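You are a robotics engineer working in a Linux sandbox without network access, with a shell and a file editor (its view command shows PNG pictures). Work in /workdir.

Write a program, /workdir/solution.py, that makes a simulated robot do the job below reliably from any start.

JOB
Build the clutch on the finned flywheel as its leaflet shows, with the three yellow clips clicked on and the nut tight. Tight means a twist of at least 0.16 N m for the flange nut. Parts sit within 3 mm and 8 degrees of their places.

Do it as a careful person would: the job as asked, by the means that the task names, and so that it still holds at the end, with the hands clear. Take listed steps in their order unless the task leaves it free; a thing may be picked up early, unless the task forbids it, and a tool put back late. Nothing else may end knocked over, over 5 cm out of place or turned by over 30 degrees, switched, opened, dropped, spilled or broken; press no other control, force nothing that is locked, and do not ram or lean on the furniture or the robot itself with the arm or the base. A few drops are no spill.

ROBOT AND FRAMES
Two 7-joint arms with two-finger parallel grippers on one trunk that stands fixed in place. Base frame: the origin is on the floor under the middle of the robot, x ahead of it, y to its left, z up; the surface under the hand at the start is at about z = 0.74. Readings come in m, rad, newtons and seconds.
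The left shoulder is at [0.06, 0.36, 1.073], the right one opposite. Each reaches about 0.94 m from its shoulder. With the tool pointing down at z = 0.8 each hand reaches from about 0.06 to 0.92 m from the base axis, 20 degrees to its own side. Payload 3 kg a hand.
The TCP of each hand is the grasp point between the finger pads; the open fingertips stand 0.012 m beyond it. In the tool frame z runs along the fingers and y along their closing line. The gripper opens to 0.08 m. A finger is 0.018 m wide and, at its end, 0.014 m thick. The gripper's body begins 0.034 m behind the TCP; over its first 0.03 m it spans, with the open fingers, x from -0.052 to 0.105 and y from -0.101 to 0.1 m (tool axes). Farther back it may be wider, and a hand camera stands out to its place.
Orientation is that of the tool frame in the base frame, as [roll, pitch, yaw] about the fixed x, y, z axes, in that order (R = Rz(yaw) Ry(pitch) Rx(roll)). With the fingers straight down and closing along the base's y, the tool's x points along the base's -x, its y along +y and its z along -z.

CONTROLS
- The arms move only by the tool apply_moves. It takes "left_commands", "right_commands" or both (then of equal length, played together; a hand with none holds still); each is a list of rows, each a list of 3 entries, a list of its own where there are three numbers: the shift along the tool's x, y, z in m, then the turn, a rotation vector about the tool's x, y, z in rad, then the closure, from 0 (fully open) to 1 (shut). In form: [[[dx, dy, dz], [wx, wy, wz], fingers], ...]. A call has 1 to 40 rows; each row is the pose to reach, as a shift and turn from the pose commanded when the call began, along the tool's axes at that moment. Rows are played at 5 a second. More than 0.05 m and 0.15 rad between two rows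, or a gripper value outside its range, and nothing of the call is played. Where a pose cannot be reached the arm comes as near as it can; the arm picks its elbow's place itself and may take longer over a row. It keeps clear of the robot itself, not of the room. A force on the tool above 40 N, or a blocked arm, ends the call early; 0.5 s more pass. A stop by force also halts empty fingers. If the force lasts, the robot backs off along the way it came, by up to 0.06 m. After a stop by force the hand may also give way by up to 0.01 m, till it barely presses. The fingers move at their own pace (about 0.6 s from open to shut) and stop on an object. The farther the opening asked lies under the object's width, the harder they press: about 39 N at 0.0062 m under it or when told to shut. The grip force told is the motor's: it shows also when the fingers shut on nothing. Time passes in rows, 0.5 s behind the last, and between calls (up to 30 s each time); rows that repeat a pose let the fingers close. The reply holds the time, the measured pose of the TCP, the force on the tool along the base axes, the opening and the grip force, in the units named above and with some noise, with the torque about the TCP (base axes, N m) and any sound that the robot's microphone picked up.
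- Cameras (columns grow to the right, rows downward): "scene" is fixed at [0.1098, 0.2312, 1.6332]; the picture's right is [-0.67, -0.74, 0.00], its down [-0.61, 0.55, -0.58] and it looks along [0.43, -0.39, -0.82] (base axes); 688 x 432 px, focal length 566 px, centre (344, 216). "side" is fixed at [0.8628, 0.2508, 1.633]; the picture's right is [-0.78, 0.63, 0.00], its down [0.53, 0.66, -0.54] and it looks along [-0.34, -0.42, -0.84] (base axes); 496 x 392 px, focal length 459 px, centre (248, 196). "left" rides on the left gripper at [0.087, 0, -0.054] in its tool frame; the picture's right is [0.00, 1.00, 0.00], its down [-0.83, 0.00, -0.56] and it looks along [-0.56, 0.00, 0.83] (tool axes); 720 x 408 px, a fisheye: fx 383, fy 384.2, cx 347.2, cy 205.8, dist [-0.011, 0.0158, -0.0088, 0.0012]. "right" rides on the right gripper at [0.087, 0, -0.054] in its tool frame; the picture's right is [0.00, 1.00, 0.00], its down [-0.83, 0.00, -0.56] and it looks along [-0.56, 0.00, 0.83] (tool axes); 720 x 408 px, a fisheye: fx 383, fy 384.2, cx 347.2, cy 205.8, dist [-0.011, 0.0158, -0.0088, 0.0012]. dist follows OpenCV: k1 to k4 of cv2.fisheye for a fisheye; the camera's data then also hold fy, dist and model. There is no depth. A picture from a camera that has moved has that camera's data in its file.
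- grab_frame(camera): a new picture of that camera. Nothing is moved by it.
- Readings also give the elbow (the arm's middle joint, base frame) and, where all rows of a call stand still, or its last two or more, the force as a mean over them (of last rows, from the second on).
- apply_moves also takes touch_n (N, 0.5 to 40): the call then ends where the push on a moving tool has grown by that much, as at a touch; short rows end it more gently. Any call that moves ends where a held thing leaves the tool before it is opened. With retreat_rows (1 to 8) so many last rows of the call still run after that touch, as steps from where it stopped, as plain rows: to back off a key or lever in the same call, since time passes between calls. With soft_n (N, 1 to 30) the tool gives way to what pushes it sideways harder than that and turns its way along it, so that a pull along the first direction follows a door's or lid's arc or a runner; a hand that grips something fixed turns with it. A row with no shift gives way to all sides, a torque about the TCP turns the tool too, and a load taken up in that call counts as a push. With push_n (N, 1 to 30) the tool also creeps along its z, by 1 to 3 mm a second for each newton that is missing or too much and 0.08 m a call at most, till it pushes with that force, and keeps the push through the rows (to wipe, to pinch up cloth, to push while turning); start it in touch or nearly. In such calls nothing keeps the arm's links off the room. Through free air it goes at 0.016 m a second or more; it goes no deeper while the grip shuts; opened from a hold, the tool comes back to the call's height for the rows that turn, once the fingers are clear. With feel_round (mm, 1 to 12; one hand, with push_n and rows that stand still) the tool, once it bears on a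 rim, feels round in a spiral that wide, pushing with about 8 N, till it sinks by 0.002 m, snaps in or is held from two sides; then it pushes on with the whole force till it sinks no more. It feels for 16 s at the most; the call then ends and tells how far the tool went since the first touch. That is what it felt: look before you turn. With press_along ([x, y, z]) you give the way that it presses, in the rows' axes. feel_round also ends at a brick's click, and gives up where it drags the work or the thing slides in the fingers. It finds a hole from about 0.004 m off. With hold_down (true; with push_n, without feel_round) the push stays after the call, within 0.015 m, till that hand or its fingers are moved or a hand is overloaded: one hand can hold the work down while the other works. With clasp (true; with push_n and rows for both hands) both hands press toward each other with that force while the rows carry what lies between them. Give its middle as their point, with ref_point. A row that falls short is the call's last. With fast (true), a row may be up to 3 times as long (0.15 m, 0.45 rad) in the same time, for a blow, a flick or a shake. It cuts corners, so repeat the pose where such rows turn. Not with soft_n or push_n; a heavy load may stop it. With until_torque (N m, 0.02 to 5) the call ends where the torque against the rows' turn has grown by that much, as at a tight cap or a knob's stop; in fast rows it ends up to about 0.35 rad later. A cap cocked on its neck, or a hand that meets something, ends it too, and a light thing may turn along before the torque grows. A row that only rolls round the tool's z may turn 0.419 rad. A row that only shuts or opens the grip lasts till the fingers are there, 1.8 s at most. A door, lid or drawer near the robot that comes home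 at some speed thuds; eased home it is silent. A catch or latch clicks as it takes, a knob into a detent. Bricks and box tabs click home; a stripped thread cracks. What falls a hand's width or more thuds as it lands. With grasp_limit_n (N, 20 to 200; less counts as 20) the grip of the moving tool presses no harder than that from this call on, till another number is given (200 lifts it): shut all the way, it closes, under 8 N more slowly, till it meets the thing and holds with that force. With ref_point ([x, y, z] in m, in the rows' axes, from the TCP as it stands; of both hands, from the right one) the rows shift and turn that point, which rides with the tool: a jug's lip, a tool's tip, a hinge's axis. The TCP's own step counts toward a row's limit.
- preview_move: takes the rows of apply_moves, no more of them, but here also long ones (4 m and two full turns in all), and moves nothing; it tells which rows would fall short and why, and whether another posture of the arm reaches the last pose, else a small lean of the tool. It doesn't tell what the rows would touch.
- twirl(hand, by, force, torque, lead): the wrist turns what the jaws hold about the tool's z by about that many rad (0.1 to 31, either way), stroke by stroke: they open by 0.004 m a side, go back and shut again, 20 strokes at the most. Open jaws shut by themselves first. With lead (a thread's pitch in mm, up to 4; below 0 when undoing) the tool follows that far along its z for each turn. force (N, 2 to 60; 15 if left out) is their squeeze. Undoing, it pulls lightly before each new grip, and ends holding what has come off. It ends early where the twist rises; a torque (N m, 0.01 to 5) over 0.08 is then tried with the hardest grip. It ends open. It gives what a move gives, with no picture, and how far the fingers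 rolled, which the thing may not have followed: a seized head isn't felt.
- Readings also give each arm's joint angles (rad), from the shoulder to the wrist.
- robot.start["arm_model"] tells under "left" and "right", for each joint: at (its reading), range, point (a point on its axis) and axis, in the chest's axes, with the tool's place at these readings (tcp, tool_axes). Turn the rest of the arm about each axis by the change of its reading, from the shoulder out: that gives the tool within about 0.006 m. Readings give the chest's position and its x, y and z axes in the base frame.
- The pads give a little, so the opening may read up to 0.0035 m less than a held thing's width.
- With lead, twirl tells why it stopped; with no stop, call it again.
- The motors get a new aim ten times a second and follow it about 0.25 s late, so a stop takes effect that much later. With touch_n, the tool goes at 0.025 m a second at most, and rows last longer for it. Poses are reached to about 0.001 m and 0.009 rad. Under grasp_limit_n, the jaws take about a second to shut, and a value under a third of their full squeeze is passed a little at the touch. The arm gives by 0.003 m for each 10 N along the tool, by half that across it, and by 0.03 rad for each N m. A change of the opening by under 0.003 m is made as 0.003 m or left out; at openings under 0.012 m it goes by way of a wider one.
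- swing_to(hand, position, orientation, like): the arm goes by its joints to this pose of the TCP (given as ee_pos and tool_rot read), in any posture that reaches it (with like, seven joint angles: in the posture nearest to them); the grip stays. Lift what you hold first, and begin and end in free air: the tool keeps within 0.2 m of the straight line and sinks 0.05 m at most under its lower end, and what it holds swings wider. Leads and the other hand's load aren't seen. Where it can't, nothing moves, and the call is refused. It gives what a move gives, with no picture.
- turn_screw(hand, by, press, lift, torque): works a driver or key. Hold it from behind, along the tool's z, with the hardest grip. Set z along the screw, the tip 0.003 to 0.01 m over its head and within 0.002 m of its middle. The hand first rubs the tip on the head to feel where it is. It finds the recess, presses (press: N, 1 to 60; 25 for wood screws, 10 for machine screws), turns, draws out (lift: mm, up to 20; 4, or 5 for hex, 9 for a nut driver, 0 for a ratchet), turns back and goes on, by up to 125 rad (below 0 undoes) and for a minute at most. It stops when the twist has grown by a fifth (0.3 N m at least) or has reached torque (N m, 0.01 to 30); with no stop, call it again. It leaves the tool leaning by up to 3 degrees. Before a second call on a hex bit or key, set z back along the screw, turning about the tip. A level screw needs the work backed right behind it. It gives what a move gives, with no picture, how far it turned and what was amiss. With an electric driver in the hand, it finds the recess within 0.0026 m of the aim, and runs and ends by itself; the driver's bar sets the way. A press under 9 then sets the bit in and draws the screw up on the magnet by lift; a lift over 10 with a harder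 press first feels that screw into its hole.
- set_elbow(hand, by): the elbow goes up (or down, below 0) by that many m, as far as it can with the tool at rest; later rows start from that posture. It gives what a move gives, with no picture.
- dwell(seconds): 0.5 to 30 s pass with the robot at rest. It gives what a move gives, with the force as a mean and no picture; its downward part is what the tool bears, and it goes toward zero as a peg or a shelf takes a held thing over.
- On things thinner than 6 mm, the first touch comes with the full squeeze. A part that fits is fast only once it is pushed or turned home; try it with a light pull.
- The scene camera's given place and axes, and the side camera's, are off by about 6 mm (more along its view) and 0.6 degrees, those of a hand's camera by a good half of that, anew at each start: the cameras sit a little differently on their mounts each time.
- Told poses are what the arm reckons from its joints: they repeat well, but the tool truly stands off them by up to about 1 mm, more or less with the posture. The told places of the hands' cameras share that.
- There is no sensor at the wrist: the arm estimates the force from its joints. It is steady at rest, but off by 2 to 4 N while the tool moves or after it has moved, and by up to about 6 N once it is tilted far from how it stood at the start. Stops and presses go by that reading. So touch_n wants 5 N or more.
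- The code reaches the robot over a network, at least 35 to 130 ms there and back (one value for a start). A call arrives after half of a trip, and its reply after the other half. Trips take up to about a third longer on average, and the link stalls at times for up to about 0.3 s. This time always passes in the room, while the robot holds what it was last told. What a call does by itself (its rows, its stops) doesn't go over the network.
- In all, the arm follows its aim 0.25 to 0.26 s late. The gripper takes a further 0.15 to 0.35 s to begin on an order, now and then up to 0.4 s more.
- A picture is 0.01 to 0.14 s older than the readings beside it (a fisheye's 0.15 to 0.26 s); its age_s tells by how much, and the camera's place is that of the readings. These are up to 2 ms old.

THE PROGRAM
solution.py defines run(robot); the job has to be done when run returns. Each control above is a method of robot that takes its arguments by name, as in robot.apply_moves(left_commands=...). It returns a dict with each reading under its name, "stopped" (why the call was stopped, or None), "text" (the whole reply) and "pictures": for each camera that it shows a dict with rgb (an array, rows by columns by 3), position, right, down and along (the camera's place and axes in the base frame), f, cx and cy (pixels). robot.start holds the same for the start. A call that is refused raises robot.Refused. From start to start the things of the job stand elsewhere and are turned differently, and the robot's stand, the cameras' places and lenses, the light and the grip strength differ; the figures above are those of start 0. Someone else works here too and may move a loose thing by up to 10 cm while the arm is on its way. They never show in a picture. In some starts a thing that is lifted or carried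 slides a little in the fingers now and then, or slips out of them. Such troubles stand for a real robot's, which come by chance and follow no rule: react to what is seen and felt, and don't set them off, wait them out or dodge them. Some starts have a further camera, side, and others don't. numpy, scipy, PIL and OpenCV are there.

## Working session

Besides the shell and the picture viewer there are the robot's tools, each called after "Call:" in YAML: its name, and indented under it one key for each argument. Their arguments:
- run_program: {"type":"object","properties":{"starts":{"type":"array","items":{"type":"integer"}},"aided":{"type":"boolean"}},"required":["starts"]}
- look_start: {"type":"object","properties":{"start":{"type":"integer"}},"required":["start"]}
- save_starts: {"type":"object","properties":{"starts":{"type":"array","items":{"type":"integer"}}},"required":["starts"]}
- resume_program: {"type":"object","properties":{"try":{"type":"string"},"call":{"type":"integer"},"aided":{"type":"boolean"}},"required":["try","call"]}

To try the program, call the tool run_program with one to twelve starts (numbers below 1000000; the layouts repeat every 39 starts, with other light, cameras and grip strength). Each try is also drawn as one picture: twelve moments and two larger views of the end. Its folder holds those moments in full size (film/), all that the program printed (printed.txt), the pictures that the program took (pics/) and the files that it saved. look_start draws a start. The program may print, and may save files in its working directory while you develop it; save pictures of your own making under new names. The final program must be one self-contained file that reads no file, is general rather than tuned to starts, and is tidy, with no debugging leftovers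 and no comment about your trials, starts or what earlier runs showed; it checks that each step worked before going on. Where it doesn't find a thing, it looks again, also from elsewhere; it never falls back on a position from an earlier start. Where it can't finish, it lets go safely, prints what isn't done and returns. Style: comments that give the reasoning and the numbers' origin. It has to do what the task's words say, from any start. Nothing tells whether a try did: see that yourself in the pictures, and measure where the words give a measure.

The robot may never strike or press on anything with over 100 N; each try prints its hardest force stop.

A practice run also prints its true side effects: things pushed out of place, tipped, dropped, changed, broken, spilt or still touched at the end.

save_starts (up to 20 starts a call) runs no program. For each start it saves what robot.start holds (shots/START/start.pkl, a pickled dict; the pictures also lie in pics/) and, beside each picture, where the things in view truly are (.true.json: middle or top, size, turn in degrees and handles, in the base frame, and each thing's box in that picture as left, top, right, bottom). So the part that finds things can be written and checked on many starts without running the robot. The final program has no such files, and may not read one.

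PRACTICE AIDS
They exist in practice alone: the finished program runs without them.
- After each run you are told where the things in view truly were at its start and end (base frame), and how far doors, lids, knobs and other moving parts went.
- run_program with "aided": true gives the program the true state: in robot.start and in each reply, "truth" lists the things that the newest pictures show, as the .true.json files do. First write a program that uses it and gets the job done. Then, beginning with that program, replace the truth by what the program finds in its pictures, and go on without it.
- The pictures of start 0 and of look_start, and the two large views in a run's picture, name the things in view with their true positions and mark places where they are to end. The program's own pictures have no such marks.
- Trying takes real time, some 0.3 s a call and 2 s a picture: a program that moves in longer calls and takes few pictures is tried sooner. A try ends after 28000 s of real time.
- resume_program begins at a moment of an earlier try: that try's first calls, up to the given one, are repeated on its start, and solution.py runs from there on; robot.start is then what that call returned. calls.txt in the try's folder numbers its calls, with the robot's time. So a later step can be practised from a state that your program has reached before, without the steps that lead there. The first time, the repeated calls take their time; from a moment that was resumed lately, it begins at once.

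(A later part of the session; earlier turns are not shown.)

```bash
cd /workdir && cat src/60_plan.py
```

```text
# ---------------------------------------------------------------------------
# Choosing grips and places
# ---------------------------------------------------------------------------

ALL_ROUND = np.arange(24) * TURN / 24
# Leaning gains reach, or room at a wall. With the fingertips 2 mm over the table, the gripper's
# body stays 5 mm clear of it at the one end of this range, and the camera at the other.
LEANS = (-0.8, -0.7, -0.6, -0.45, -0.3, -0.15, 0.0, 0.15, 0.3, 0.4)

# A shoe is held end to end, from its pivot boss to the far corner of its lining:
# only there do the fingers fit in between its neighbours on the flywheel.
SHOE_GRIP = (20.6, 17.05, 5.5)

# The places on the flywheel, in the leaflet's order. A clip that has clicked covers the top 5.8 mm of its pivot.
# The leaflet's view from above shows the drum's holes 30 degrees from the pivots. The nut bears on the bush.
SEATS = {
    SHIM: [Pose(np.append(p, DISC_TOP) * MM) for p in PIVOTS],
    SHOE: [Pose.flat((DISC_TOP + SHIM_THICK) * MM * UP, a) for a in THIRDS],
    CLIP: [Pose(np.append(p, 33.8) * MM) for p in PIVOTS],
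    BUSH: [Pose(COLLAR_TOP * MM * UP)],
    DRUM: [Pose.flat(DRUM_SEAT * MM * UP, TURN / 12)],
    NUT: [Pose((COLLAR_TOP + BUSH_TOP) * MM * UP)],
}


class Hold:
    """A way to hold a part, in its own frame and in mm.

    point    where the middle between the fingertips goes
    turns    the tool's yaws that it allows
    opening  of the jaws on their way down
    width    of the part between them
    feel     the fingertips first touch what the part lies on
    final    the part can go onto the flywheel when held so
    cost     what counts against it, on the scale of effort
    rights   the change of the tool's lean that would bring a fallen part upright
    """

    def __init__(self, point, turns, opening, width, feel=False, final=True, cost=0, rights=0.0):
        self.point, self.opening, self.width = np.array(point) * MM, opening * MM, width * MM
        self.turns, self.feel, self.final, self.cost, self.rights = turns, feel, final, cost, rights


def closing_along(way):
    """The two yaws of the tool at which the jaws close along this direction."""
    return bearing(way) + np.array([0.5, -0.5]) * np.pi


def fallen_holds(bench, part):
    """The jaws close along a level line across the part, so that a change of lean rolls it toward upright."""
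    shape, axis = part.shape, part.pose.axes[:, 2]
    # Where each part is taken, and its width there.
    centre, width = {SHIM: ((0, 0, 0.8), 16.8), SHOE: (SHOE_GRIP, 51.5), CLIP: ((0, 0, 4.3), 13.7),
                     BUSH: ((0, 0, 10), 27.7), DRUM: ((0, 0, 34), 34), NUT: ((0, 0, 4), 26.9)}[shape]
    # The fingertips go 7 mm lower, so that it lies well between the pads, but stay off the table.
    point = part.pose.axes @ centre
    point[2] = max(point[2] - 7, (bench.level - part.pose.pos[2]) / MM + 1.5)
    if shape is SHOE:
        yaws = closing_along(part.pose.axes @ heading(SHOE_TURN + np.pi / 2))
    else:
        yaws = ALL_ROUND if part.pose.tilt > 2.9 else bearing(axis) + np.array([0, np.pi])
    # A part on its head is always rolled away from the camera. The last quarter of the way it falls by itself.
    return [Hold(point, [yaw], width + 10, width, final=False,
                 rights=0.72 * (wrap(np.arctan2(axis @ heading(yaw), axis[2]) + 0.25) - 0.25)) for yaw in yaws]


def rough_holds(bench, part):
    """Any way in which the jaws get round a part to below its middle, just to move it to where there is more room."""
    rims, ways = (part.rims() - part.pose.pos) @ spin(part.yaw * UP) / MM, []
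    centre, floor = rims.mean(axis=0), (bench.level - part.pose.pos[2]) / MM + 1.5
    for turn, aside, depth in product(ALL_ROUND[:12], (0, -5.5, 5.5, -8, 8), (5, 1)):
        along, across, _ = ((rims - centre) @ spin(turn * UP)).T
        low, high = np.sort(across[abs(along - aside) < 12])[[0, -1]]       # a finger's width and 3 mm to each side
        point = centre + spin(turn * UP) @ (aside, (low + high) / 2, -depth)
        # The narrower the part is between the jaws, the less it turns as they close.
        if point[2] > floor - 1 and high - low + 8 < WIDE / MM:
            ways.append(Hold(point, [turn, turn + np.pi], high - low + 8, high - low, final=False,
                             cost=0.4 * (high - low + abs(aside) - depth)))
    return ways


def rack_holds(bench, shim):
    """A shim that leans on a rib cannot go straight onto its pin; it is first laid flat on the table.

    The rack is 26 mm wide, so fingertips that are to stand on it open to only 20 mm.
    """
    ends, off, flat = bench.rack.yaw + np.array([0, np.pi]), bench.off_rib(shim.middle), shim.pose.tilt < 0.1
    if flat and abs(off) < 7:
        # Where it overhangs its rib on both sides, the fingertips can go below it and close along the rack.
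        return ([Hold((0, 0, -2), ends + np.pi / 2, 24, 16.8)] * bool(abs(off) < 2)
                + [Hold((0, 0, 0), ends, 20, 16.8, feel=True, cost=2)])
    # Between the ribs the jaws close across the rack, 1.5 mm clear of the nearest rib.
    shift = np.sign(off) * max(15.5 - abs(off), 0) * heading(bench.rack.yaw)
    return [Hold(shift, ends, 20, 16.8, feel=True) if flat else Hold(shift - 2 * UP, ends, 22, 16.8, final=False)]


def holds(bench, part):
    """The heights keep the gripper's body, 46 mm above the fingertips, off the stud once a part is seated."""
    if part is bench.flywheel:
        # It is held by its shaft, or by the stud once the bush covers that.
        if bench.count_seated(BUSH):
            return [Hold((0, 0, 63), ALL_ROUND, 24, 8)]
        return [Hold((0, 0, 44), ALL_ROUND, 26, 11.8)]
    if bench.racked(part):
        return rack_holds(bench, part)
    if part.fallen:
        return fallen_holds(bench, part)
    return {
        SHIM: [Hold((0, 0, 0), ALL_ROUND, 24, 16.8, feel=True)],
        # Just to fetch it, a shoe may also be held across its curve, best in the middle.
        SHOE: [Hold(SHOE_GRIP, SHOE_TURN + np.array([0, np.pi]), 60, 51.5)]
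        + [Hold(26.4 * heading(a) + 4 * UP, closing_along(heading(a)), 34, 21.8, final=False, cost=3 * abs(a - 0.8))
           for a in (0.4, 0.6, 0.8, 1.0, 1.2)],
        # As a clip snaps on, the hand lunges; the pads then slide on it and take the blow before they reach the shoe.
        CLIP: [Hold((0, 0, 3.5), ALL_ROUND, 24, 13.7)],
        BUSH: [Hold((0, 0, 18), ALL_ROUND, 36, 21.5)],
        # The drum would swivel between the pads when pushed; fingertips on its web keep it level.
        DRUM: [Hold((0, 0, DRUM_WEB), ALL_ROUND, 44, 34, feel=True)],
        NUT: [Hold((0, 0, 5), np.pi / 2 + np.arange(6) * TURN / 6, 34, 19),
              Hold((0, 0, 5), ALL_ROUND, 34, 20.5, final=False, cost=1.5)],      # off its flats
    }[part.shape]


def effort(hand, obstacles, pos, yaw, lean, opening):
    """How ill a pose suits the hand; without end if it is out of reach or leaves under 3 mm of room.

    Hardly any room counts 3, as do the steepest leans and the longest reach. The wrist's turn only breaks ties.
    """
    stretch = hand.stretch(pos, yaw, lean)
    if stretch > REACH + 0.017 * bool(lean):        # a leaning hand only fetches, for which it needs no fine feel
        return np.inf
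    if lean and hand.stretch(back_to(HOVER, pos, yaw, lean), yaw, lean) > REACH:
        return np.inf
    room = hand.room(obstacles, tool_pose(pos, yaw, lean), opening)
    if room < 3 * MM:
        return np.inf
    return (3 * (1 - room / 0.03) ** 2 + 4 * abs(lean) + 15 * max(lean - 0.3, 0)
            + 3 * (max(stretch - 0.67, 0) / 0.04) ** 2 + 0.1 * abs(yaw - bearing(pos - hand.shoulder)))


class Grip:
    """A hold as one hand takes it.

    aside is how far from the middle of the pads the part is taken. With a sweep of 1 or -1 the jaws go
    down wide open, with one finger beside the part; as they close, that finger pushes it to their middle.
    """

    def __init__(self, hand, hold, turn, lean, aside=0.0, sweep=0):
        self.hand, self.hold, self.turn, self.lean, self.aside, self.sweep = hand, hold, turn, lean, aside, sweep
        self.opening = WIDE if sweep else hold.opening
        self.last_lean = np.clip(lean + hold.rights, LEANS[0], LEANS[-1])      # the lean at which it is put down

    def stance(self, part):
        """Position, yaw and lean of the tool."""
        tips = Pose.flat(part.pose.pos, part.yaw)(self.hold.point)
        yaw = self.hand.wound(part.yaw + self.turn, tips)
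        # A leaning finger takes the part 4 mm from its low corner, which stays at the hold's height.
        # A part that is to be rolled is taken nearer the middle, as the other corner will be the low one.
        inset = (8 if self.hold.rights else 4) * MM
        pad = ((9 * MM - inset) * np.sign(self.lean) + self.aside, self.sweep * (WIDE - self.hold.opening) / 2, TIP)
        return tips + inset * abs(np.sin(self.lean)) * UP - tool_axes(yaw, self.lean) @ pad, yaw, self.lean


def grips(bench, part, hands, leans=(0.0,), sweeps=(0,), rough=False, without=None):
    """All grips that are possible where the part lies, as (effort, grip), best first. The first hand is preferred."""
    racked = bench.racked(part) and not rough       # those holds allow for the rack by themselves
    obstacles = bench.obstacles(part, without, bench.rack if racked else None)
    # A part that is narrower than a finger and touches something else can only be taken by the pads' edge.
    asides = (0, 5.5 * MM, -5.5 * MM) if part.shape in (SHIM, CLIP) and not (racked or rough) else (0,)

    def rate(grip):
        pos, yaw, lean = grip.stance(part)
        # A grip like one that has failed is tried again only if the others are much worse.
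        failed = sum(hand is grip.hand and apart(pos, p) < 0.02 and abs(yaw - y) < 0.6 for hand, p, y in bench.mishaps)
        cost = grip.hold.cost + 2 * failed + 2.5 * bool(grip.aside) + 0.3 * hands.index(grip.hand)
        if grip.hold.rights:        # above all it should roll the part as far as is wanted
            cost += 25 * abs(lean + grip.hold.rights - grip.last_lean) + 5 * abs(grip.last_lean)
        return cost + effort(grip.hand, obstacles, pos, yaw, lean, grip.opening), grip

    tries = [Grip(hand, hold, turn, lean, aside, sweep) for hold in (rough_holds if rough else holds)(bench, part)
             for hand, turn, lean, aside, sweep in product(hands, hold.turns, leans, asides, sweeps)
             if not (lean and aside)]
    return sorted((pair for pair in map(rate, tries) if pair[0] < np.inf), key=lambda pair: pair[0])


def fetching_grip(bench, part, hands, without=None):
    """The best grip, upright or leaning, with which to move a part; None if there is none."""
    # Sweeping keeps the gripper's broad body some 25 mm farther off a wall. A rough hold is the last resort.
    may_sweep = part.shape in (SHOE, CLIP, BUSH, NUT) and not part.fallen
    for leans, sweeps, rough in ([(LEANS, (0,), False)] + [(LEANS, (1, -1), False)] * may_sweep
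                                 + [(LEANS[::2], (0,), True)]):
        for _, grip in grips(bench, part, hands, leans, sweeps, rough, without):
            if grip.hand.can_descend(*grip.stance(part)):
                return grip


def viewpoints(bench, hand, place):
    """Up to three stances from which the hand's camera sees a place, each from another side.

    Each lean has its own distance, which keeps the place near the middle of the picture.
    """
    tries = [(place + 0.11 * UP - back * heading(yaw), hand.wound(yaw, place), lean)
             for yaw in ALL_ROUND for back, lean in ((0, 0.0), (-0.03, -0.3), (0.07, 0.3))]
    rated = [(effort(hand, bench.fixtures, *stance, WIDE), stance) for stance in tries]
    stances = []
    for cost, stance in sorted(rated, key=lambda pair: pair[0]):
        another_side = all(abs(wrap(stance[1] - other[1])) > 1.2 for other in stances)
        if cost < np.inf and another_side and hand.can_descend(*stance):
            stances.append(stance)
    return sorted(stances[:3], key=lambda stance: stance[1])


def in_the_way(bench, part, hands):
    """The neighbour that keeps the hands from a part, if there is one."""
    if not fetching_grip(bench, part, hands):
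        for other in sorted([bench.flywheel] + bench.loose, key=lambda p: apart(p.middle, part.middle))[1:4]:
            if fetching_grip(bench, part, hands, other):
                return other


def seat_yaw(bench, shape, seat, grip):
    """The best yaw of the tool over a seat, as (effort, yaw)."""
    hand, target = grip.hand, bench.flywheel.pose @ seat
    ahead = bearing(target.pos - hand.shoulder)
    if shape is SHOE:
        # With the camera outside the ring of pins, the shaft hides nothing.
        tries = [(0.3 * (grip.turn == SHOE_TURN), target.yaw + grip.turn)]
    elif shape in (SHIM, CLIP):
        inward = bearing(bench.flywheel.middle - target.pos)
        tries = [(abs(off), inward + off) for off in (0, 0.3, -0.3, 0.6, -0.6)]
    elif shape is DRUM:
        tries = [(0, ahead + wrap(target.yaw + grip.turn - ahead, DRUM.period))]
    elif shape is NUT:
        tries = [(0, hand.mid_yaw(target.pos) + STROKE / 2)]        # wound back for its first stroke
    else:
        tries = [(0, ahead)]
    tries = [(cost, hand.wound(yaw, target.pos)) for cost, yaw in tries]
    return min((cost if hand.stretch(target.pos + 0.045 * UP, yaw) < np.inf else np.inf, yaw) for cost, yaw in tries)


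def free_seats(bench, shape):
    taken = [seat(shape.middle) for other, seat in bench.seated if other is shape]
    return [seat for seat in SEATS[shape] if all(apart(seat(shape.middle), place) > 0.01 for place in taken)]


def straight_on(bench, part, hand):
    """The best (grip, seat) with which this hand takes the part right onto the flywheel, or None."""
    def rate(grip, seat):
        """A long turn on the way counts against it, as that can only be made high up."""
        cost, yaw = seat_yaw(bench, part.shape, seat, grip)
        return cost + 0.25 * abs(yaw - grip.stance(part)[1])

    plans = [(cost + rate(grip, seat), grip, seat) for cost, grip in grips(bench, part, [hand])
             if grip.hold.final for seat in free_seats(bench, part.shape)]
    best = min(plans, key=lambda plan: plan[0], default=[np.inf])
    return best[1:] if best[0] < np.inf else None


def low_way(bench, hand, pos, yaw, lean):
    """Stances that take the hand's load to above pos, 10 mm over what is in the way; None if there is no room.

    The way leads round the flywheel. A part that slips then falls a short way, and beside the work.
    """
    load, shape = hand.load, hand.load.part.shape
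    track = np.linspace(hand.pos, pos, 400) * (1, 1, 0)
    if load.part is not bench.flywheel:
        off = track - bench.flywheel.middle * (1, 1, 0)
        radii = np.linalg.norm(off, axis=1)
        track += off * np.maximum(min(radii[0], radii[-1], beside_flywheel(shape)) / radii - 1, 0)[:, None]
    lengths = np.append(0, np.cumsum(np.linalg.norm(np.diff(track, axis=0), axis=1)))
    shares = hand.shares(lengths[-1], yaw, lean, 0.02)
    points = np.array([np.interp(shares * lengths[-1], lengths, column) for column in track.T]).T
    stances = list(zip(points, hand.yaw + shares * (yaw - hand.yaw), hand.lean + shares * (lean - hand.lean)))
    obstacles = bench.obstacles(load.part)
    # The hand keeps 8 mm of room, or what it has at the ends of the way. Above 0.2 m a swing does as well.
    enough = min([8 * MM] + [hand.room(bench.fixtures, tool, hand.opening) - MM
                             for tool in (hand.pose, tool_pose(pos, yaw, lean))])
    for point, *attitude in stances:
        axes = tool_axes(*attitude)
        centre = point + axes @ load.held(shape.middle)
        below = np.linalg.norm((obstacles - centre)[:, :2], axis=1) < shape.radius + 0.015
        point[2] = obstacles[below, 2].max(initial=bench.level) + 0.01 + load.hang(attitude[1])
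        while hand.room(obstacles, Pose(point, axes), hand.opening) < enough and point[2] < bench.level + 0.2:
            point[2] += 5 * MM
        if point[2] >= bench.level + 0.2 or hand.stretch(point, *attitude) > REACH + 5 * MM or enough < 2 * MM:
            return None
    # Each row also clears what its neighbours have to. There is no dip on the way, and no climb of over 15 mm a row.
    heights = ndimage.maximum_filter1d(points[:, 2], 3)
    heights = np.minimum(np.maximum.accumulate(heights), np.maximum.accumulate(heights[::-1])[::-1])
    heights[[0, -1]] = np.maximum(heights[[0, -1]], (hand.pos[2], pos[2]))
    rows = np.arange(len(heights))
    points[:, 2] = (heights - 0.015 * abs(rows - rows[:, None])).max(axis=1)
    # In the posture that this leaves it in, the arm has to get down to pos and up again.
    poses = [tool_pose(*stance) for stance in stances] + descent(pos, yaw, lean)[::-1]
    return stances if hand.can_follow(hand.joints, poses) else None


def beside_flywheel(shape):
    """The distance from the flywheel's middle at which a part would fall 10 mm clear of it."""
    return DISC.radius + shape.radius + 0.01


def can_work(bench, hand, place):
    """Whether the hand can stand upright over any pin, turned any way, with the flywheel at this place."""
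    pos = place + 0.042 * UP        # the TCP is lowest when it seats a shoe
    return (hand.stretch(pos, hand.mid_yaw(pos)) < REACH - 0.035
            and all(hand.room(bench.fixtures, tool_pose(pos - RING * MM * heading(yaw), yaw), WIDE) > 8 * MM
                    for yaw in ALL_ROUND[::2]))


def free_places(bench, part, near):
    """Places on the bare table for this part, those with room all round and near the given point first."""
    others = bench.obstacles(part)
    room = spatial.KDTree(others[:, :2]).query(bench.bare[:, :2])[0] - part.shape.radius
    # Room for the open fingers, or for the camera beside a fallen part that may have to be rolled once more.
    # The flywheel is held from above.
    ample = 0.025 if part is bench.flywheel else 0.13 if part.fallen else 0.045
    cost = np.linalg.norm((bench.bare - near)[:, :2], axis=1) + 8 * np.maximum(ample - room, 0)
    return [np.append(bench.bare[i, :2], bench.level) for i in np.argsort(cost) if room[i] > 0.012]
```

```bash
cd /workdir && sed -n 1,470p src/70_job.py
```

```text
# ---------------------------------------------------------------------------
# Handling
# ---------------------------------------------------------------------------

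ON_EDGE = Pose((0, 0, TIP - 5 * MM), spin((np.pi / 2, 0, 0)))       # a shim that the jaws hold by its faces


class Load:
    """A part in the fingers. held is its pose in the tool frame as last seen, as_taken the same when it was gripped."""

    def __init__(self, part, grip, held):
        self.part, self.grip, self.held, self.width = part, grip, held, grip.hand.opening
        self.as_taken = held
        self.yaw = None         # the tool's yaw over its seat, once that is chosen

    def hang(self, lean):
        """How far the part, the fingertips, or (with 3 mm to spare) the gripper's body reach below the TCP."""
        gripper = np.array([(-9, 0, 12), (9, 0, 12), (-55, 0, -32)]) * MM
        points = np.vstack([Part(self.part.shape, self.held).rims(), gripper])
        return -(points @ tool_axes(0.0, lean)[2]).min()

    def tcp_for(self, place, yaw, lean=0.0, point=(0, 0, 0)):
        """Where the TCP has to be for this point of the part to be at that place."""
        return place - tool_axes(yaw, lean) @ self.held(point)


class Handler:
    """Looks for parts, takes them, carries them and puts them down."""

    def __init__(self, robot):
        self.hands = [Hand(robot, side) for side in ("left", "right")]
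        self.bench = Bench()
        self.attempt = None         # the grip that is being tried, as in Bench.mishaps
        self.last_held = self.hands[0].pos      # where a hand last had a part: a fallen one is sought there first
        self.sought_in_vain = []    # and at these places last

    def free_height(self, hand):
        """The TCP's height at which the fingers and their load pass 16 mm over the stud, or a nut on its tip."""
        top = STUD_TOP + NUT_TOP * self.bench.count_seated(DRUM)
        return self.bench.level + (top + 16) * MM + (hand.load.hang(hand.lean) if hand.load else TIP)

    def go(self, hand, pos, yaw=None, lean=None, **options):
        """A straight move that has to arrive."""
        # After a push the hand stands off the pose that it was sent to, which a second move takes out.
        if hand.move(pos, yaw, lean, **options) and np.linalg.norm(hand.pos - pos) > 3 * MM:
            hand.move(pos, **options)
        self.check(hand, pos)

    def check(self, hand, pos):
        """Poses are reached to about 1 mm, and 20 N would push the hand 6 mm off."""
        self.check_load(hand)
        if hand.stopped or np.linalg.norm(hand.pos - pos) > 6 * MM:
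            raise Trouble(f"the {hand.side} hand did not get where it was sent")

    def check_load(self, hand):
        """Jaws that have closed by more than their pads can give have lost their load."""
        if hand.load:
            self.last_held = hand.pos
        if hand.load and hand.opening < hand.load.width - 3.5 * MM:
            load, hand.load = hand.load, None
            self.check_flat(load.part, load.grip)
            raise Trouble(f"the {load.part.shape.name} has left the fingers")

    def check_flat(self, part, grip):
        """A shim may flip up between the jaws, which then stay open by its thickness."""
        if part.shape is SHIM and abs(grip.hand.opening / MM - SHIM_THICK) < 0.8:
            grip.hand.load = Load(part, grip, ON_EDGE)
            raise Slid("the shim is on edge between the fingers")

    def rise(self, hand, height=None):
        height = height or self.free_height(hand)
        if hand.pos[2] < height - 3 * MM:
            self.go(hand, back_to(height, hand.pos, hand.yaw, hand.lean))

    def route(self, hand, end):
        """Stances that lead to this one, and whether they leave enough room.

        Where turning on the way would be tight, the hand turns upright on the spot: at either end
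        of the way, at a hub in front of its shoulder and well off the wall, or high above where it is.
        """
        hub = np.append(hand.shoulder[:2] + (0.45, -0.2 * hand.out), max(hand.pos[2], end[0][2]))
        routes = [[end]] + [[(at, np.clip(yaw, *hand.yaw_range(at)), 0.0) for yaw in (hand.yaw, end[1])] + [end]
                            for at in (hand.pos, end[0], hub, hand.pos + 0.12 * UP)]

        def room(tool):
            """To the sides, and to what lies on the table, which the free height clears by some 20 mm."""
            return min(hand.room(self.bench.fixtures, tool, hand.opening), tool.pos[2] - self.free_height(hand) + 0.02)

        def least_room(route):
            postures = [hand.joints] + [hand.posture(*stance) for stance in route]
            return (min(room(hand.chain(joints)[0]) for leg in zip(postures, postures[1:])
                        for joints in np.linspace(*leg, 2 + int(abs(leg[1] - leg[0]).max() / 0.1)))
                    - max(hand.stretch(*stance) > REACH for stance in route))

        # No route has more room than its ends.
        enough = min(0.015, room(hand.pose) - 2 * MM, room(tool_pose(*end)) - 2 * MM)
        route = next((route for route in routes if least_room(route) >= enough), None)
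        return route or max(routes, key=least_room), bool(route)

    def travel(self, hand, pos, yaw, lean=0.0):
        """Go up, across and, if pos is lower than the free height, stop above it."""
        end = (back_to(max(self.free_height(hand), pos[2]), pos, yaw, lean), yaw, lean)
        self.rise(hand)
        # A swing that untwists the arm sags by up to 40 mm, so it may have to begin higher.
        for height in self.free_height(hand) + np.array([0, 0.04, 0.08]):
            way_up = [Pose(at, hand.pose.axes) for at in np.linspace(hand.pos, np.append(hand.pos[:2], height), 4)]
            if hand.pos[2] < height - 0.01 and hand.can_follow(hand.joints, way_up):
                self.go(hand, way_up[-1].pos)
            route, roomy = self.route(hand, end)
            if roomy:
                break
        for stance in route:
            if np.linalg.norm(stance[0] - hand.pos) > 2 * MM or hand.turn_to(*stance[1:]) > 0.03:
                hand.swing(*stance)
                self.check(hand, stance[0])

    def carry(self, hand, pos, yaw, lean=0.0):
        """Take the load to above pos on the low way. False, with no move made, if there is none."""
        way = low_way(self.bench, hand, pos, yaw, lean)
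        if way:
            if way[0][0][2] > hand.pos[2] + 2 * MM:
                self.go(hand, way[0][0], pace=0.012)
            hand.follow(way[1:])
            self.check(hand, way[-1][0])
        return bool(way)

    def park(self, hand):
        pos = PARKED * (1, hand.out, 1)
        if np.linalg.norm(hand.pos - pos) > 0.02:
            self.travel(hand, pos, 0.0)

    def use(self, hand):
        """Only one hand is over the table at a time."""
        for other in self.hands:
            if other is not hand:
                self.park(other)

    def survey(self, again=False):
        """Picture the whole table from 0.25 m up, in three rows, and find everything anew.

        The rows cover what the hands can reach, with each place in several pictures. To look again,
        rows are added in between and farther out, as far as the last survey showed room for them.
        """
        bench, views = self.bench, []
        for hand, rows, extra in zip(self.hands, ((0.17,), (-0.35, -0.09)), ((0.04, 0.3), (-0.44, -0.22))):
            self.use(hand)
            hand.set_jaws(WIDE)
            mine, xs = [], [0.37, 0.51, 0.64, 0.77]
            for y in sorted(rows + extra * again):
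                for x in xs:
                    pos = np.array([x + 0.05 * (y in extra), y, bench.level + 0.25])
                    if y in rows or (hand.stretch(pos, 0.0) < REACH
                                     and hand.room(bench.fixtures, tool_pose(pos, 0.0), WIDE) > 0.015):
                        self.travel(hand, pos, 0.0)
                        mine.append(hand.look())
                xs.reverse()
            if hand.wood is None:       # most of what these pictures show is the table
                find_pads(hand, mine[0])
                hand.wood = np.median(np.vstack([view.chroma[view.clear > 0] for view in mine]), axis=0) @ (1, 1j)
            views += mine
        bench.take_in(views)

    def look_at_shims(self):
        """Picture the shims closely from two sides, which tells how each lies. The rack is found by them."""
        bench = self.bench
        shims = sorted((part for part in bench.loose if part.shape is SHIM), key=lambda part: part.middle[1])
        while shims:
            centre = np.append(shims[len(shims) // 2].middle[:2], bench.level)
            # The right hand has just ended the survey, so it is preferred.
            hand = min(self.hands, key=lambda h: apart(h.shoulder, centre) - 0.1 * (h.side == "right"))
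            self.use(hand)
            yaw, views = bearing(centre - hand.shoulder), []
            for aside in (0.035, -0.035):
                self.travel(hand, centre + 0.13 * UP + aside * heading(yaw + np.pi / 2), yaw)
                views.append(hand.look())
            bench.rack = bench.rack or find_rack(views, centre)
            # These pictures take in a whole rack from its middle.
            for shim in [shim for shim in shims if apart(shim.middle, centre) < 0.075]:
                shims.remove(shim)
                shim.pose = bench.find_rest(views, shim)

    def locate(self, view, part, least=0.5):
        """Measure an upright part that should be within 15 mm of where it was seen last. False if it is not there."""
        shape, starts = part.shape, [part.pose]
        for _, pose in search(view, shape, part.middle, 0.015, max(0.4 * MM, shape.radius / 70), 2):
            if shape.period:
                starts.append(Pose.flat(pose.pos, part.yaw + wrap(pose.yaw - part.yaw, shape.period)))
            else:
                starts.append(Pose(pose.pos, part.pose.axes))
        if part is self.bench.flywheel:
            starts += [turn_to_match([view], shape, start) for start in starts]
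        pose = likeliest([view], shape, [fit([view], shape, start, on_table(shape)) for start in starts])
        if part is self.bench.flywheel:
            pose = fit([view], shape, self.bench.choose_third([view], pose), on_table(shape))
        if not believed(view, shape, pose, least):
            return False
        part.pose = stand_clip([view], pose.pos) if shape is CLIP else pose
        return True

    def locate_by_drum(self, view):
        """The drum hides much of the flywheel, and is then the better mark. Returns it, or None if it is not seen."""
        flywheel, seat = self.bench.flywheel, dict(self.bench.seated).get(DRUM, SEATS[DRUM][0])
        drum = Part(DRUM, flywheel.pose @ seat)
        if self.bench.count_seated(BUSH) and self.locate(view, drum):
            turn = (drum.yaw - seat.yaw) if self.bench.count_seated(DRUM) else flywheel.yaw
            flywheel.pose = Pose.flat(np.append(drum.middle[:2], flywheel.middle[2]), turn)
            return drum

    def locate_flywheel(self, view):
        """Measure it anew, wherever within 15 mm it stands and however it is turned."""
        self.locate_by_drum(view)
        if not self.locate(view, self.bench.flywheel):
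            raise Trouble("the flywheel is not where it was")

    def study(self, place, shapes, but=None):
        """Picture a place from three sides. Returns a part of one of these shapes that lies there, or None."""
        bench, place = self.bench, np.append(place[:2], self.bench.level)
        hand = max(self.hands, key=lambda h: len(viewpoints(bench, h, place)) - apart(h.shoulder, place))
        stances = viewpoints(bench, hand, place)
        if len(stances) < 2:
            return None
        self.use(hand)
        hand.set_jaws(WIDE)
        views, others = [], [other for other in bench.parts() if other not in (but, bench.rack)]
        for stance in stances:
            self.travel(hand, *stance)
            views.append(hand.look())
            for other in others:
                other.hide_in(views[-1])
        spots = bench.odd_spots(views, place, 0.07, MM, others)[:2]
        spots += [place] * all(apart(place, spot) > 4 * MM for spot in spots)
        spots += [spot + RIB_TOP * MM * UP for spot in spots if bench.over_rack(spot)]
        if but is bench.flywheel:       # a drum may sit on the bush, or hang on the stud with its rim on the disc
            spots = place + DISC_TOP * MM * UP + ([np.zeros(3)] + [25 * MM * heading(way) for way in ALL_ROUND[::4]])
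        part, merit = max((find_any_way(views, shape, spot) for shape in shapes for spot in spots),
                          key=lambda found: found[1])
        return part if merit and bench.on_top(part.middle) else None

    def find_again(self, part):
        """A part that is not seen upright where it was may have fallen over there."""
        found = self.study(part.middle, [part.shape], part)
        if not found:
            self.bench.ghosts.append((part.shape, part.middle))
            raise Trouble(f"the {part.shape.name} is not where it was")
        part.pose, axis = found.pose, found.pose.axes[:, 2]
        # The ends of a lying clip look alike. If it was put down lying, it still points the same way.
        if part.shape is CLIP and abs(axis[2]) < 0.5 and axis @ part.axis < 0:
            part.pose = part.pose @ CLIP_FLIPPED

    def find_fallen(self):
        """Study up to six places where something unknown lies, for as long as a part is missing."""
        def rank(spot):
            return sum(apart(spot, other) < 0.025 for other in self.sought_in_vain), apart(spot, self.last_held)

        bench, studied = self.bench, []
        if bench.missing(DRUM) and bench.count_seated(BUSH):
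            drum = self.study(bench.flywheel.middle, [DRUM], bench.flywheel)
            if drum and not drum.fallen and apart(drum.middle, bench.flywheel.middle) < 4 * MM:
                return bench.note(pending=(DRUM, SEATS[DRUM][0]))
            if drum:
                bench.add(drum)
        for spot in sorted(bench.spots, key=rank):
            shapes = list(filter(bench.missing, KIT))
            if shapes and len(studied) < 6 and all(apart(spot, other) > 0.025 for other in studied):
                studied.append(spot)
                if part := self.study(spot, shapes):
                    bench.add(part)
                else:
                    self.sought_in_vain.append(spot)

    def examine(self, part, grip):
        """Hover over a part as for this grip, and measure it and its neighbours."""
        bench = self.bench
        # One picture shows no height. That is in doubt at the rack, and where there is no grip or one has failed.
        doubtful = (part.fallen or bench.over_rack(part.rims()) or not grip
                    or any(apart(pos, part.middle) < 0.02 for _, pos, _ in bench.mishaps))
        if doubtful and part is not bench.flywheel and not bench.racked(part):
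            return self.find_again(part)
        if not grip:
            return
        self.use(grip.hand)
        self.attempt = (grip.hand, *grip.stance(part)[:2])
        self.travel(grip.hand, *grip.stance(part))
        view = grip.hand.look()
        for other in bench.loose:
            if other is not part and apart(other.middle, part.middle) < 0.09:
                pose = fit([view], other.shape, other.pose, on_table(other.shape), (10, 6, 3, 2))
                if match([view], other.shape, pose) > 0.7:
                    other.pose = pose
        if part is bench.flywheel:
            self.locate_flywheel(view)
        # An upright part shows 80 % of its edges or more, a shoe on its back still 60 %.
        elif not self.locate(view, part, 0.7):
            self.find_again(part)

    def take(self, part, grip):
        """Grip a part, see how it sits in the fingers, and lift it by 15 mm."""
        hand, shape, hold = grip.hand, part.shape, grip.hold
        self.use(hand)
        if MM < abs(hand.opening - grip.opening) < 4 * MM:      # the gripper may leave out so small a change
            hand.set_jaws(grip.opening + 8 * MM)
        hand.set_jaws(grip.opening)
        pos, yaw, lean = grip.stance(part)
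        self.attempt = (hand, pos, yaw)
        if apart(back_to(hand.pos[2], pos, yaw, lean), hand.pos) > 0.01 or hand.turn_to(yaw, lean) > 0.1:
            self.travel(hand, pos, yaw, lean)
        # The last picture is taken with the fingertips still 12 mm or more above the part.
        low = max(part.rims()[:, 2].max() + 0.012 + TIP, pos[2] + 0.03)
        self.go(hand, back_to(low, pos, yaw, lean), yaw, lean)
        view = hand.look()
        part.pose = fit([view], shape, part.pose, on_table(shape))
        if match([view], shape, part.pose) < 0.4:
            raise Trouble(f"the {shape.name} is not where it was")
        pos, yaw, lean = grip.stance(part)
        self.go(hand, back_to(low - 0.008, pos, yaw, lean), yaw, lean)
        hand.settle(back_to(low - 0.008, pos, yaw, lean))
        # A touch counts from 5 N, above the estimate's own error of 4 N; where none is expected, from 8 N.
        if hold.feel:
            self.go(hand, back_to(pos[2] + 3 * MM, pos, yaw, lean), pace=0.004, touch_n=8)
            self.touch_down(hand, part, pos)
        else:
            self.go(hand, pos, pace=0.004, touch_n=8)
        hand.set_jaws(0.0)
        self.check_flat(part, grip)
        # The pads give by up to 3.5 mm. A part that is only to be moved may also turn as they close.
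        if not (hold.width - 4 * MM if hold.final else hold.width / 2) < hand.opening < hold.width + 3 * MM:
            raise Trouble(f"the jaws closed to {hand.opening / MM:.1f} mm on the {shape.name}")
        held = hand.pose.inverse() @ part.pose
        held.pos[1] -= (hand.pose.inverse()(Pose.flat(part.pose.pos, part.yaw)(hold.point)))[1]   # the jaws centre it
        view = hand.look()
        held = view.tool.inverse() @ refit(view, shape, view.tool @ held, on_table(shape), heading(yaw))
        hand.load, self.attempt = Load(part, grip, held), None
        self.go(hand, back_to(hand.pos[2] + 0.015, hand.pos, hand.yaw, lean), pace=0.005)

    def touch_down(self, hand, part, pos):
        """Set the open fingertips on what the part lies on, which should be met with the TCP at pos."""
        if hand.move(pos - 4 * MM * UP, pace=0.0006, touch_n=5):
            raise Trouble("the fingertips did not touch down")
        if self.bench.racked(part):
            # A fingertip beyond the rack's edge would strike it as the jaws shut, so they slide to its middle first.
            rack = self.bench.rack.pose
            off = rack.inverse()(hand.pose((0, 0, TIP)))[1]
            if abs(off) > MM:
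                hand.move(hand.pos - off * rack.axes[:, 1], pace=0.001, touch_n=8)
        if part.shape is SHIM:
            # So thin a part is held fast only by fingertips that bear down firmly; 3 mm more make 5 to 8 N.
            hand.move(hand.pos - 3 * MM * UP)

    def measure_load(self, hand, view):
        """See whether the load still sits as it was taken.

        One camera cannot tell how far along its line of sight a part is; that was known only while the part lay
        on the table. So it is fitted across that line alone, and once it has slid it has to be taken anew.
        """
        load, shape = hand.load, hand.load.part.shape
        start = view.tool @ load.as_taken
        sight = start(shape.middle + shape.height / 2 * UP) - view.camera.pos
        across = np.cross(sight, view.tool.axes[:, 1]) / np.linalg.norm(sight)
        doubt = spread(0, 0, 0.02, 0.03 * bool(shape.period))
        doubt[:3, :2] = np.c_[across, 0.5 * view.tool.axes[:, 1]] * MM
        pose = refit(view, shape, start, doubt, across)
        load.held = view.tool.inverse() @ pose
        # A part that sits still is found within 0.3 mm, with 60 % of its edges or more.
        if (match([view], shape, pose) < 0.45 or pose.tilt > 0.12
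                or np.linalg.norm(pose(shape.middle) - start(shape.middle)) > 0.7 * MM):
            raise Slid(f"the {shape.name} has slid in the fingers")
        Part(shape, pose).hide_in(view)

    def put_down(self, hand, near, suits=lambda part: True):
        """Set the load on the bare table, at a place and turn that suit what is to follow."""
        load, lean = hand.load, hand.load.grip.last_lean
        part, shape = load.part, load.part.shape
        obstacles, hang = self.bench.obstacles(part), load.hang(lean)
        opening = max(load.grip.hold.opening, load.width + 6 * MM)
        for place in free_places(self.bench, part, near)[:1500:3]:      # neighbouring places are much alike
            tries = []
            for yaw in ALL_ROUND[::2]:
                yaw = hand.wound(yaw, place)
                pos = np.append(load.tcp_for(place, yaw, lean, shape.middle)[:2], place[2] + hang)
                tries.append((effort(hand, obstacles, pos, yaw, lean, opening), pos, yaw))
            for cost, pos, yaw in sorted(tries, key=lambda t: t[0])[:3]:
                turned = (tool_pose(pos, yaw, lean) @ load.held).yaw if shape.period else 0.0
                part.pose = Pose.flat(place, turned) @ Pose(-shape.middle)
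                if cost < np.inf and hand.can_descend(pos, yaw, lean) and suits(part):
                    return self.set_down(hand, pos, yaw, lean, opening)
        raise Trouble(f"there is no free place for the {shape.name}")

    def set_down(self, hand, pos, yaw, lean, opening):
        """Take the load to the stance in which it rests on the table, and let it go."""
        if not self.carry(hand, pos, yaw, lean):
            self.travel(hand, pos, yaw, lean)
            self.go(hand, back_to(pos[2] + 0.02, pos, yaw, lean), pace=0.015)
        hand.move(pos - 0.5 * MM * UP, pace=0.003, touch_n=6)
        self.check_load(hand)
        hand.load.part.axis = (hand.pose @ hand.load.held).axes[:, 2]
        if hand.load.held is ON_EDGE:       # it might stay standing, so one of the opened fingers pushes it over
            hand.set_jaws(opening)
            hand.move(hand.pose((0, opening / 2 + 6 * MM, 0)), pace=0.004, touch_n=8)
        self.release(hand, opening)

    def release(self, hand, opening):
        """Open the jaws and draw them back along the fingers."""
        hand.set_jaws(opening)
        hand.load = None
        self.rise(hand)


# ---------------------------------------------------------------------------
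# The job
# ---------------------------------------------------------------------------

OVER_GUIDES = 33 * MM           # at this height the fingertips are 2 mm clear of the flywheel's guide pins
STROKE = 4 * TURN / 6           # four flats of the nut, well within the last joint's range
LEAD = 1.25 * MM / TURN         # the M8 stud's thread, per rad
TIGHT = 0.16                    # N m, as asked
SLOPE = 0.85                    # the tilt at which a loose part slides, even at a friction of 1
PATIENCE = 20                   # setbacks after which the job is given up


class Job(Handler):
    """Puts the parts onto the flywheel. The worker is the hand that does so."""

    def __init__(self, robot):
        super().__init__(robot)
        self.worker, self.calibrated = None, []
        self.moves = 0              # how often a part was moved since the last one was seated
        self.tipped = []            # the yaws toward which the flywheel has been tipped

    def build(self):
        """The leaflet's order: shims, shoes, clips, bush, drum, nut."""
        setbacks, ready = 0, False
        for shape, seats in SEATS.items():
            while self.bench.count_seated(shape) < len(seats):
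                try:
                    if not ready:
                        self.prepare()
                        ready = True
                    if self.bench.pending:
                        self.make_sure(*self.bench.pending)
                    else:
                        self.mount(shape)
                except Trouble as trouble:
                    setbacks += 1
                    print(f"Setback {setbacks}: {trouble}.")
                    if setbacks >= PATIENCE:
                        raise
                    self.bench.mishaps += [self.attempt] * bool(self.attempt)
                    self.let_go()
                    ready, self.attempt = False, None

    def let_go(self):
        """Put down what is held and draw the hands back."""
        for hand in self.hands:
            for _ in range(2):
                try:
                    if hand.load:
                        self.bench.note(pending=None)
                        self.put_down(hand, self.staging())
                except Trouble as trouble:
                    print(f"While putting down: {trouble}.")
            if hand.load:       # then it is set on whatever is below it
                hand.move(np.append(hand.pos[:2], self.bench.level + TIP), pace=0.005, touch_n=6)
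                hand.load = None
            if hand.closure == 1:
                hand.set_jaws(hand.opening + 8 * MM)
            for lean in (hand.lean, 0.0):       # along the fingers, or failing that straight up
                if hand.pos[2] < self.free_height(hand) - 3 * MM:
                    hand.move(back_to(self.free_height(hand), hand.pos, hand.yaw, lean), pace=0.015)
```

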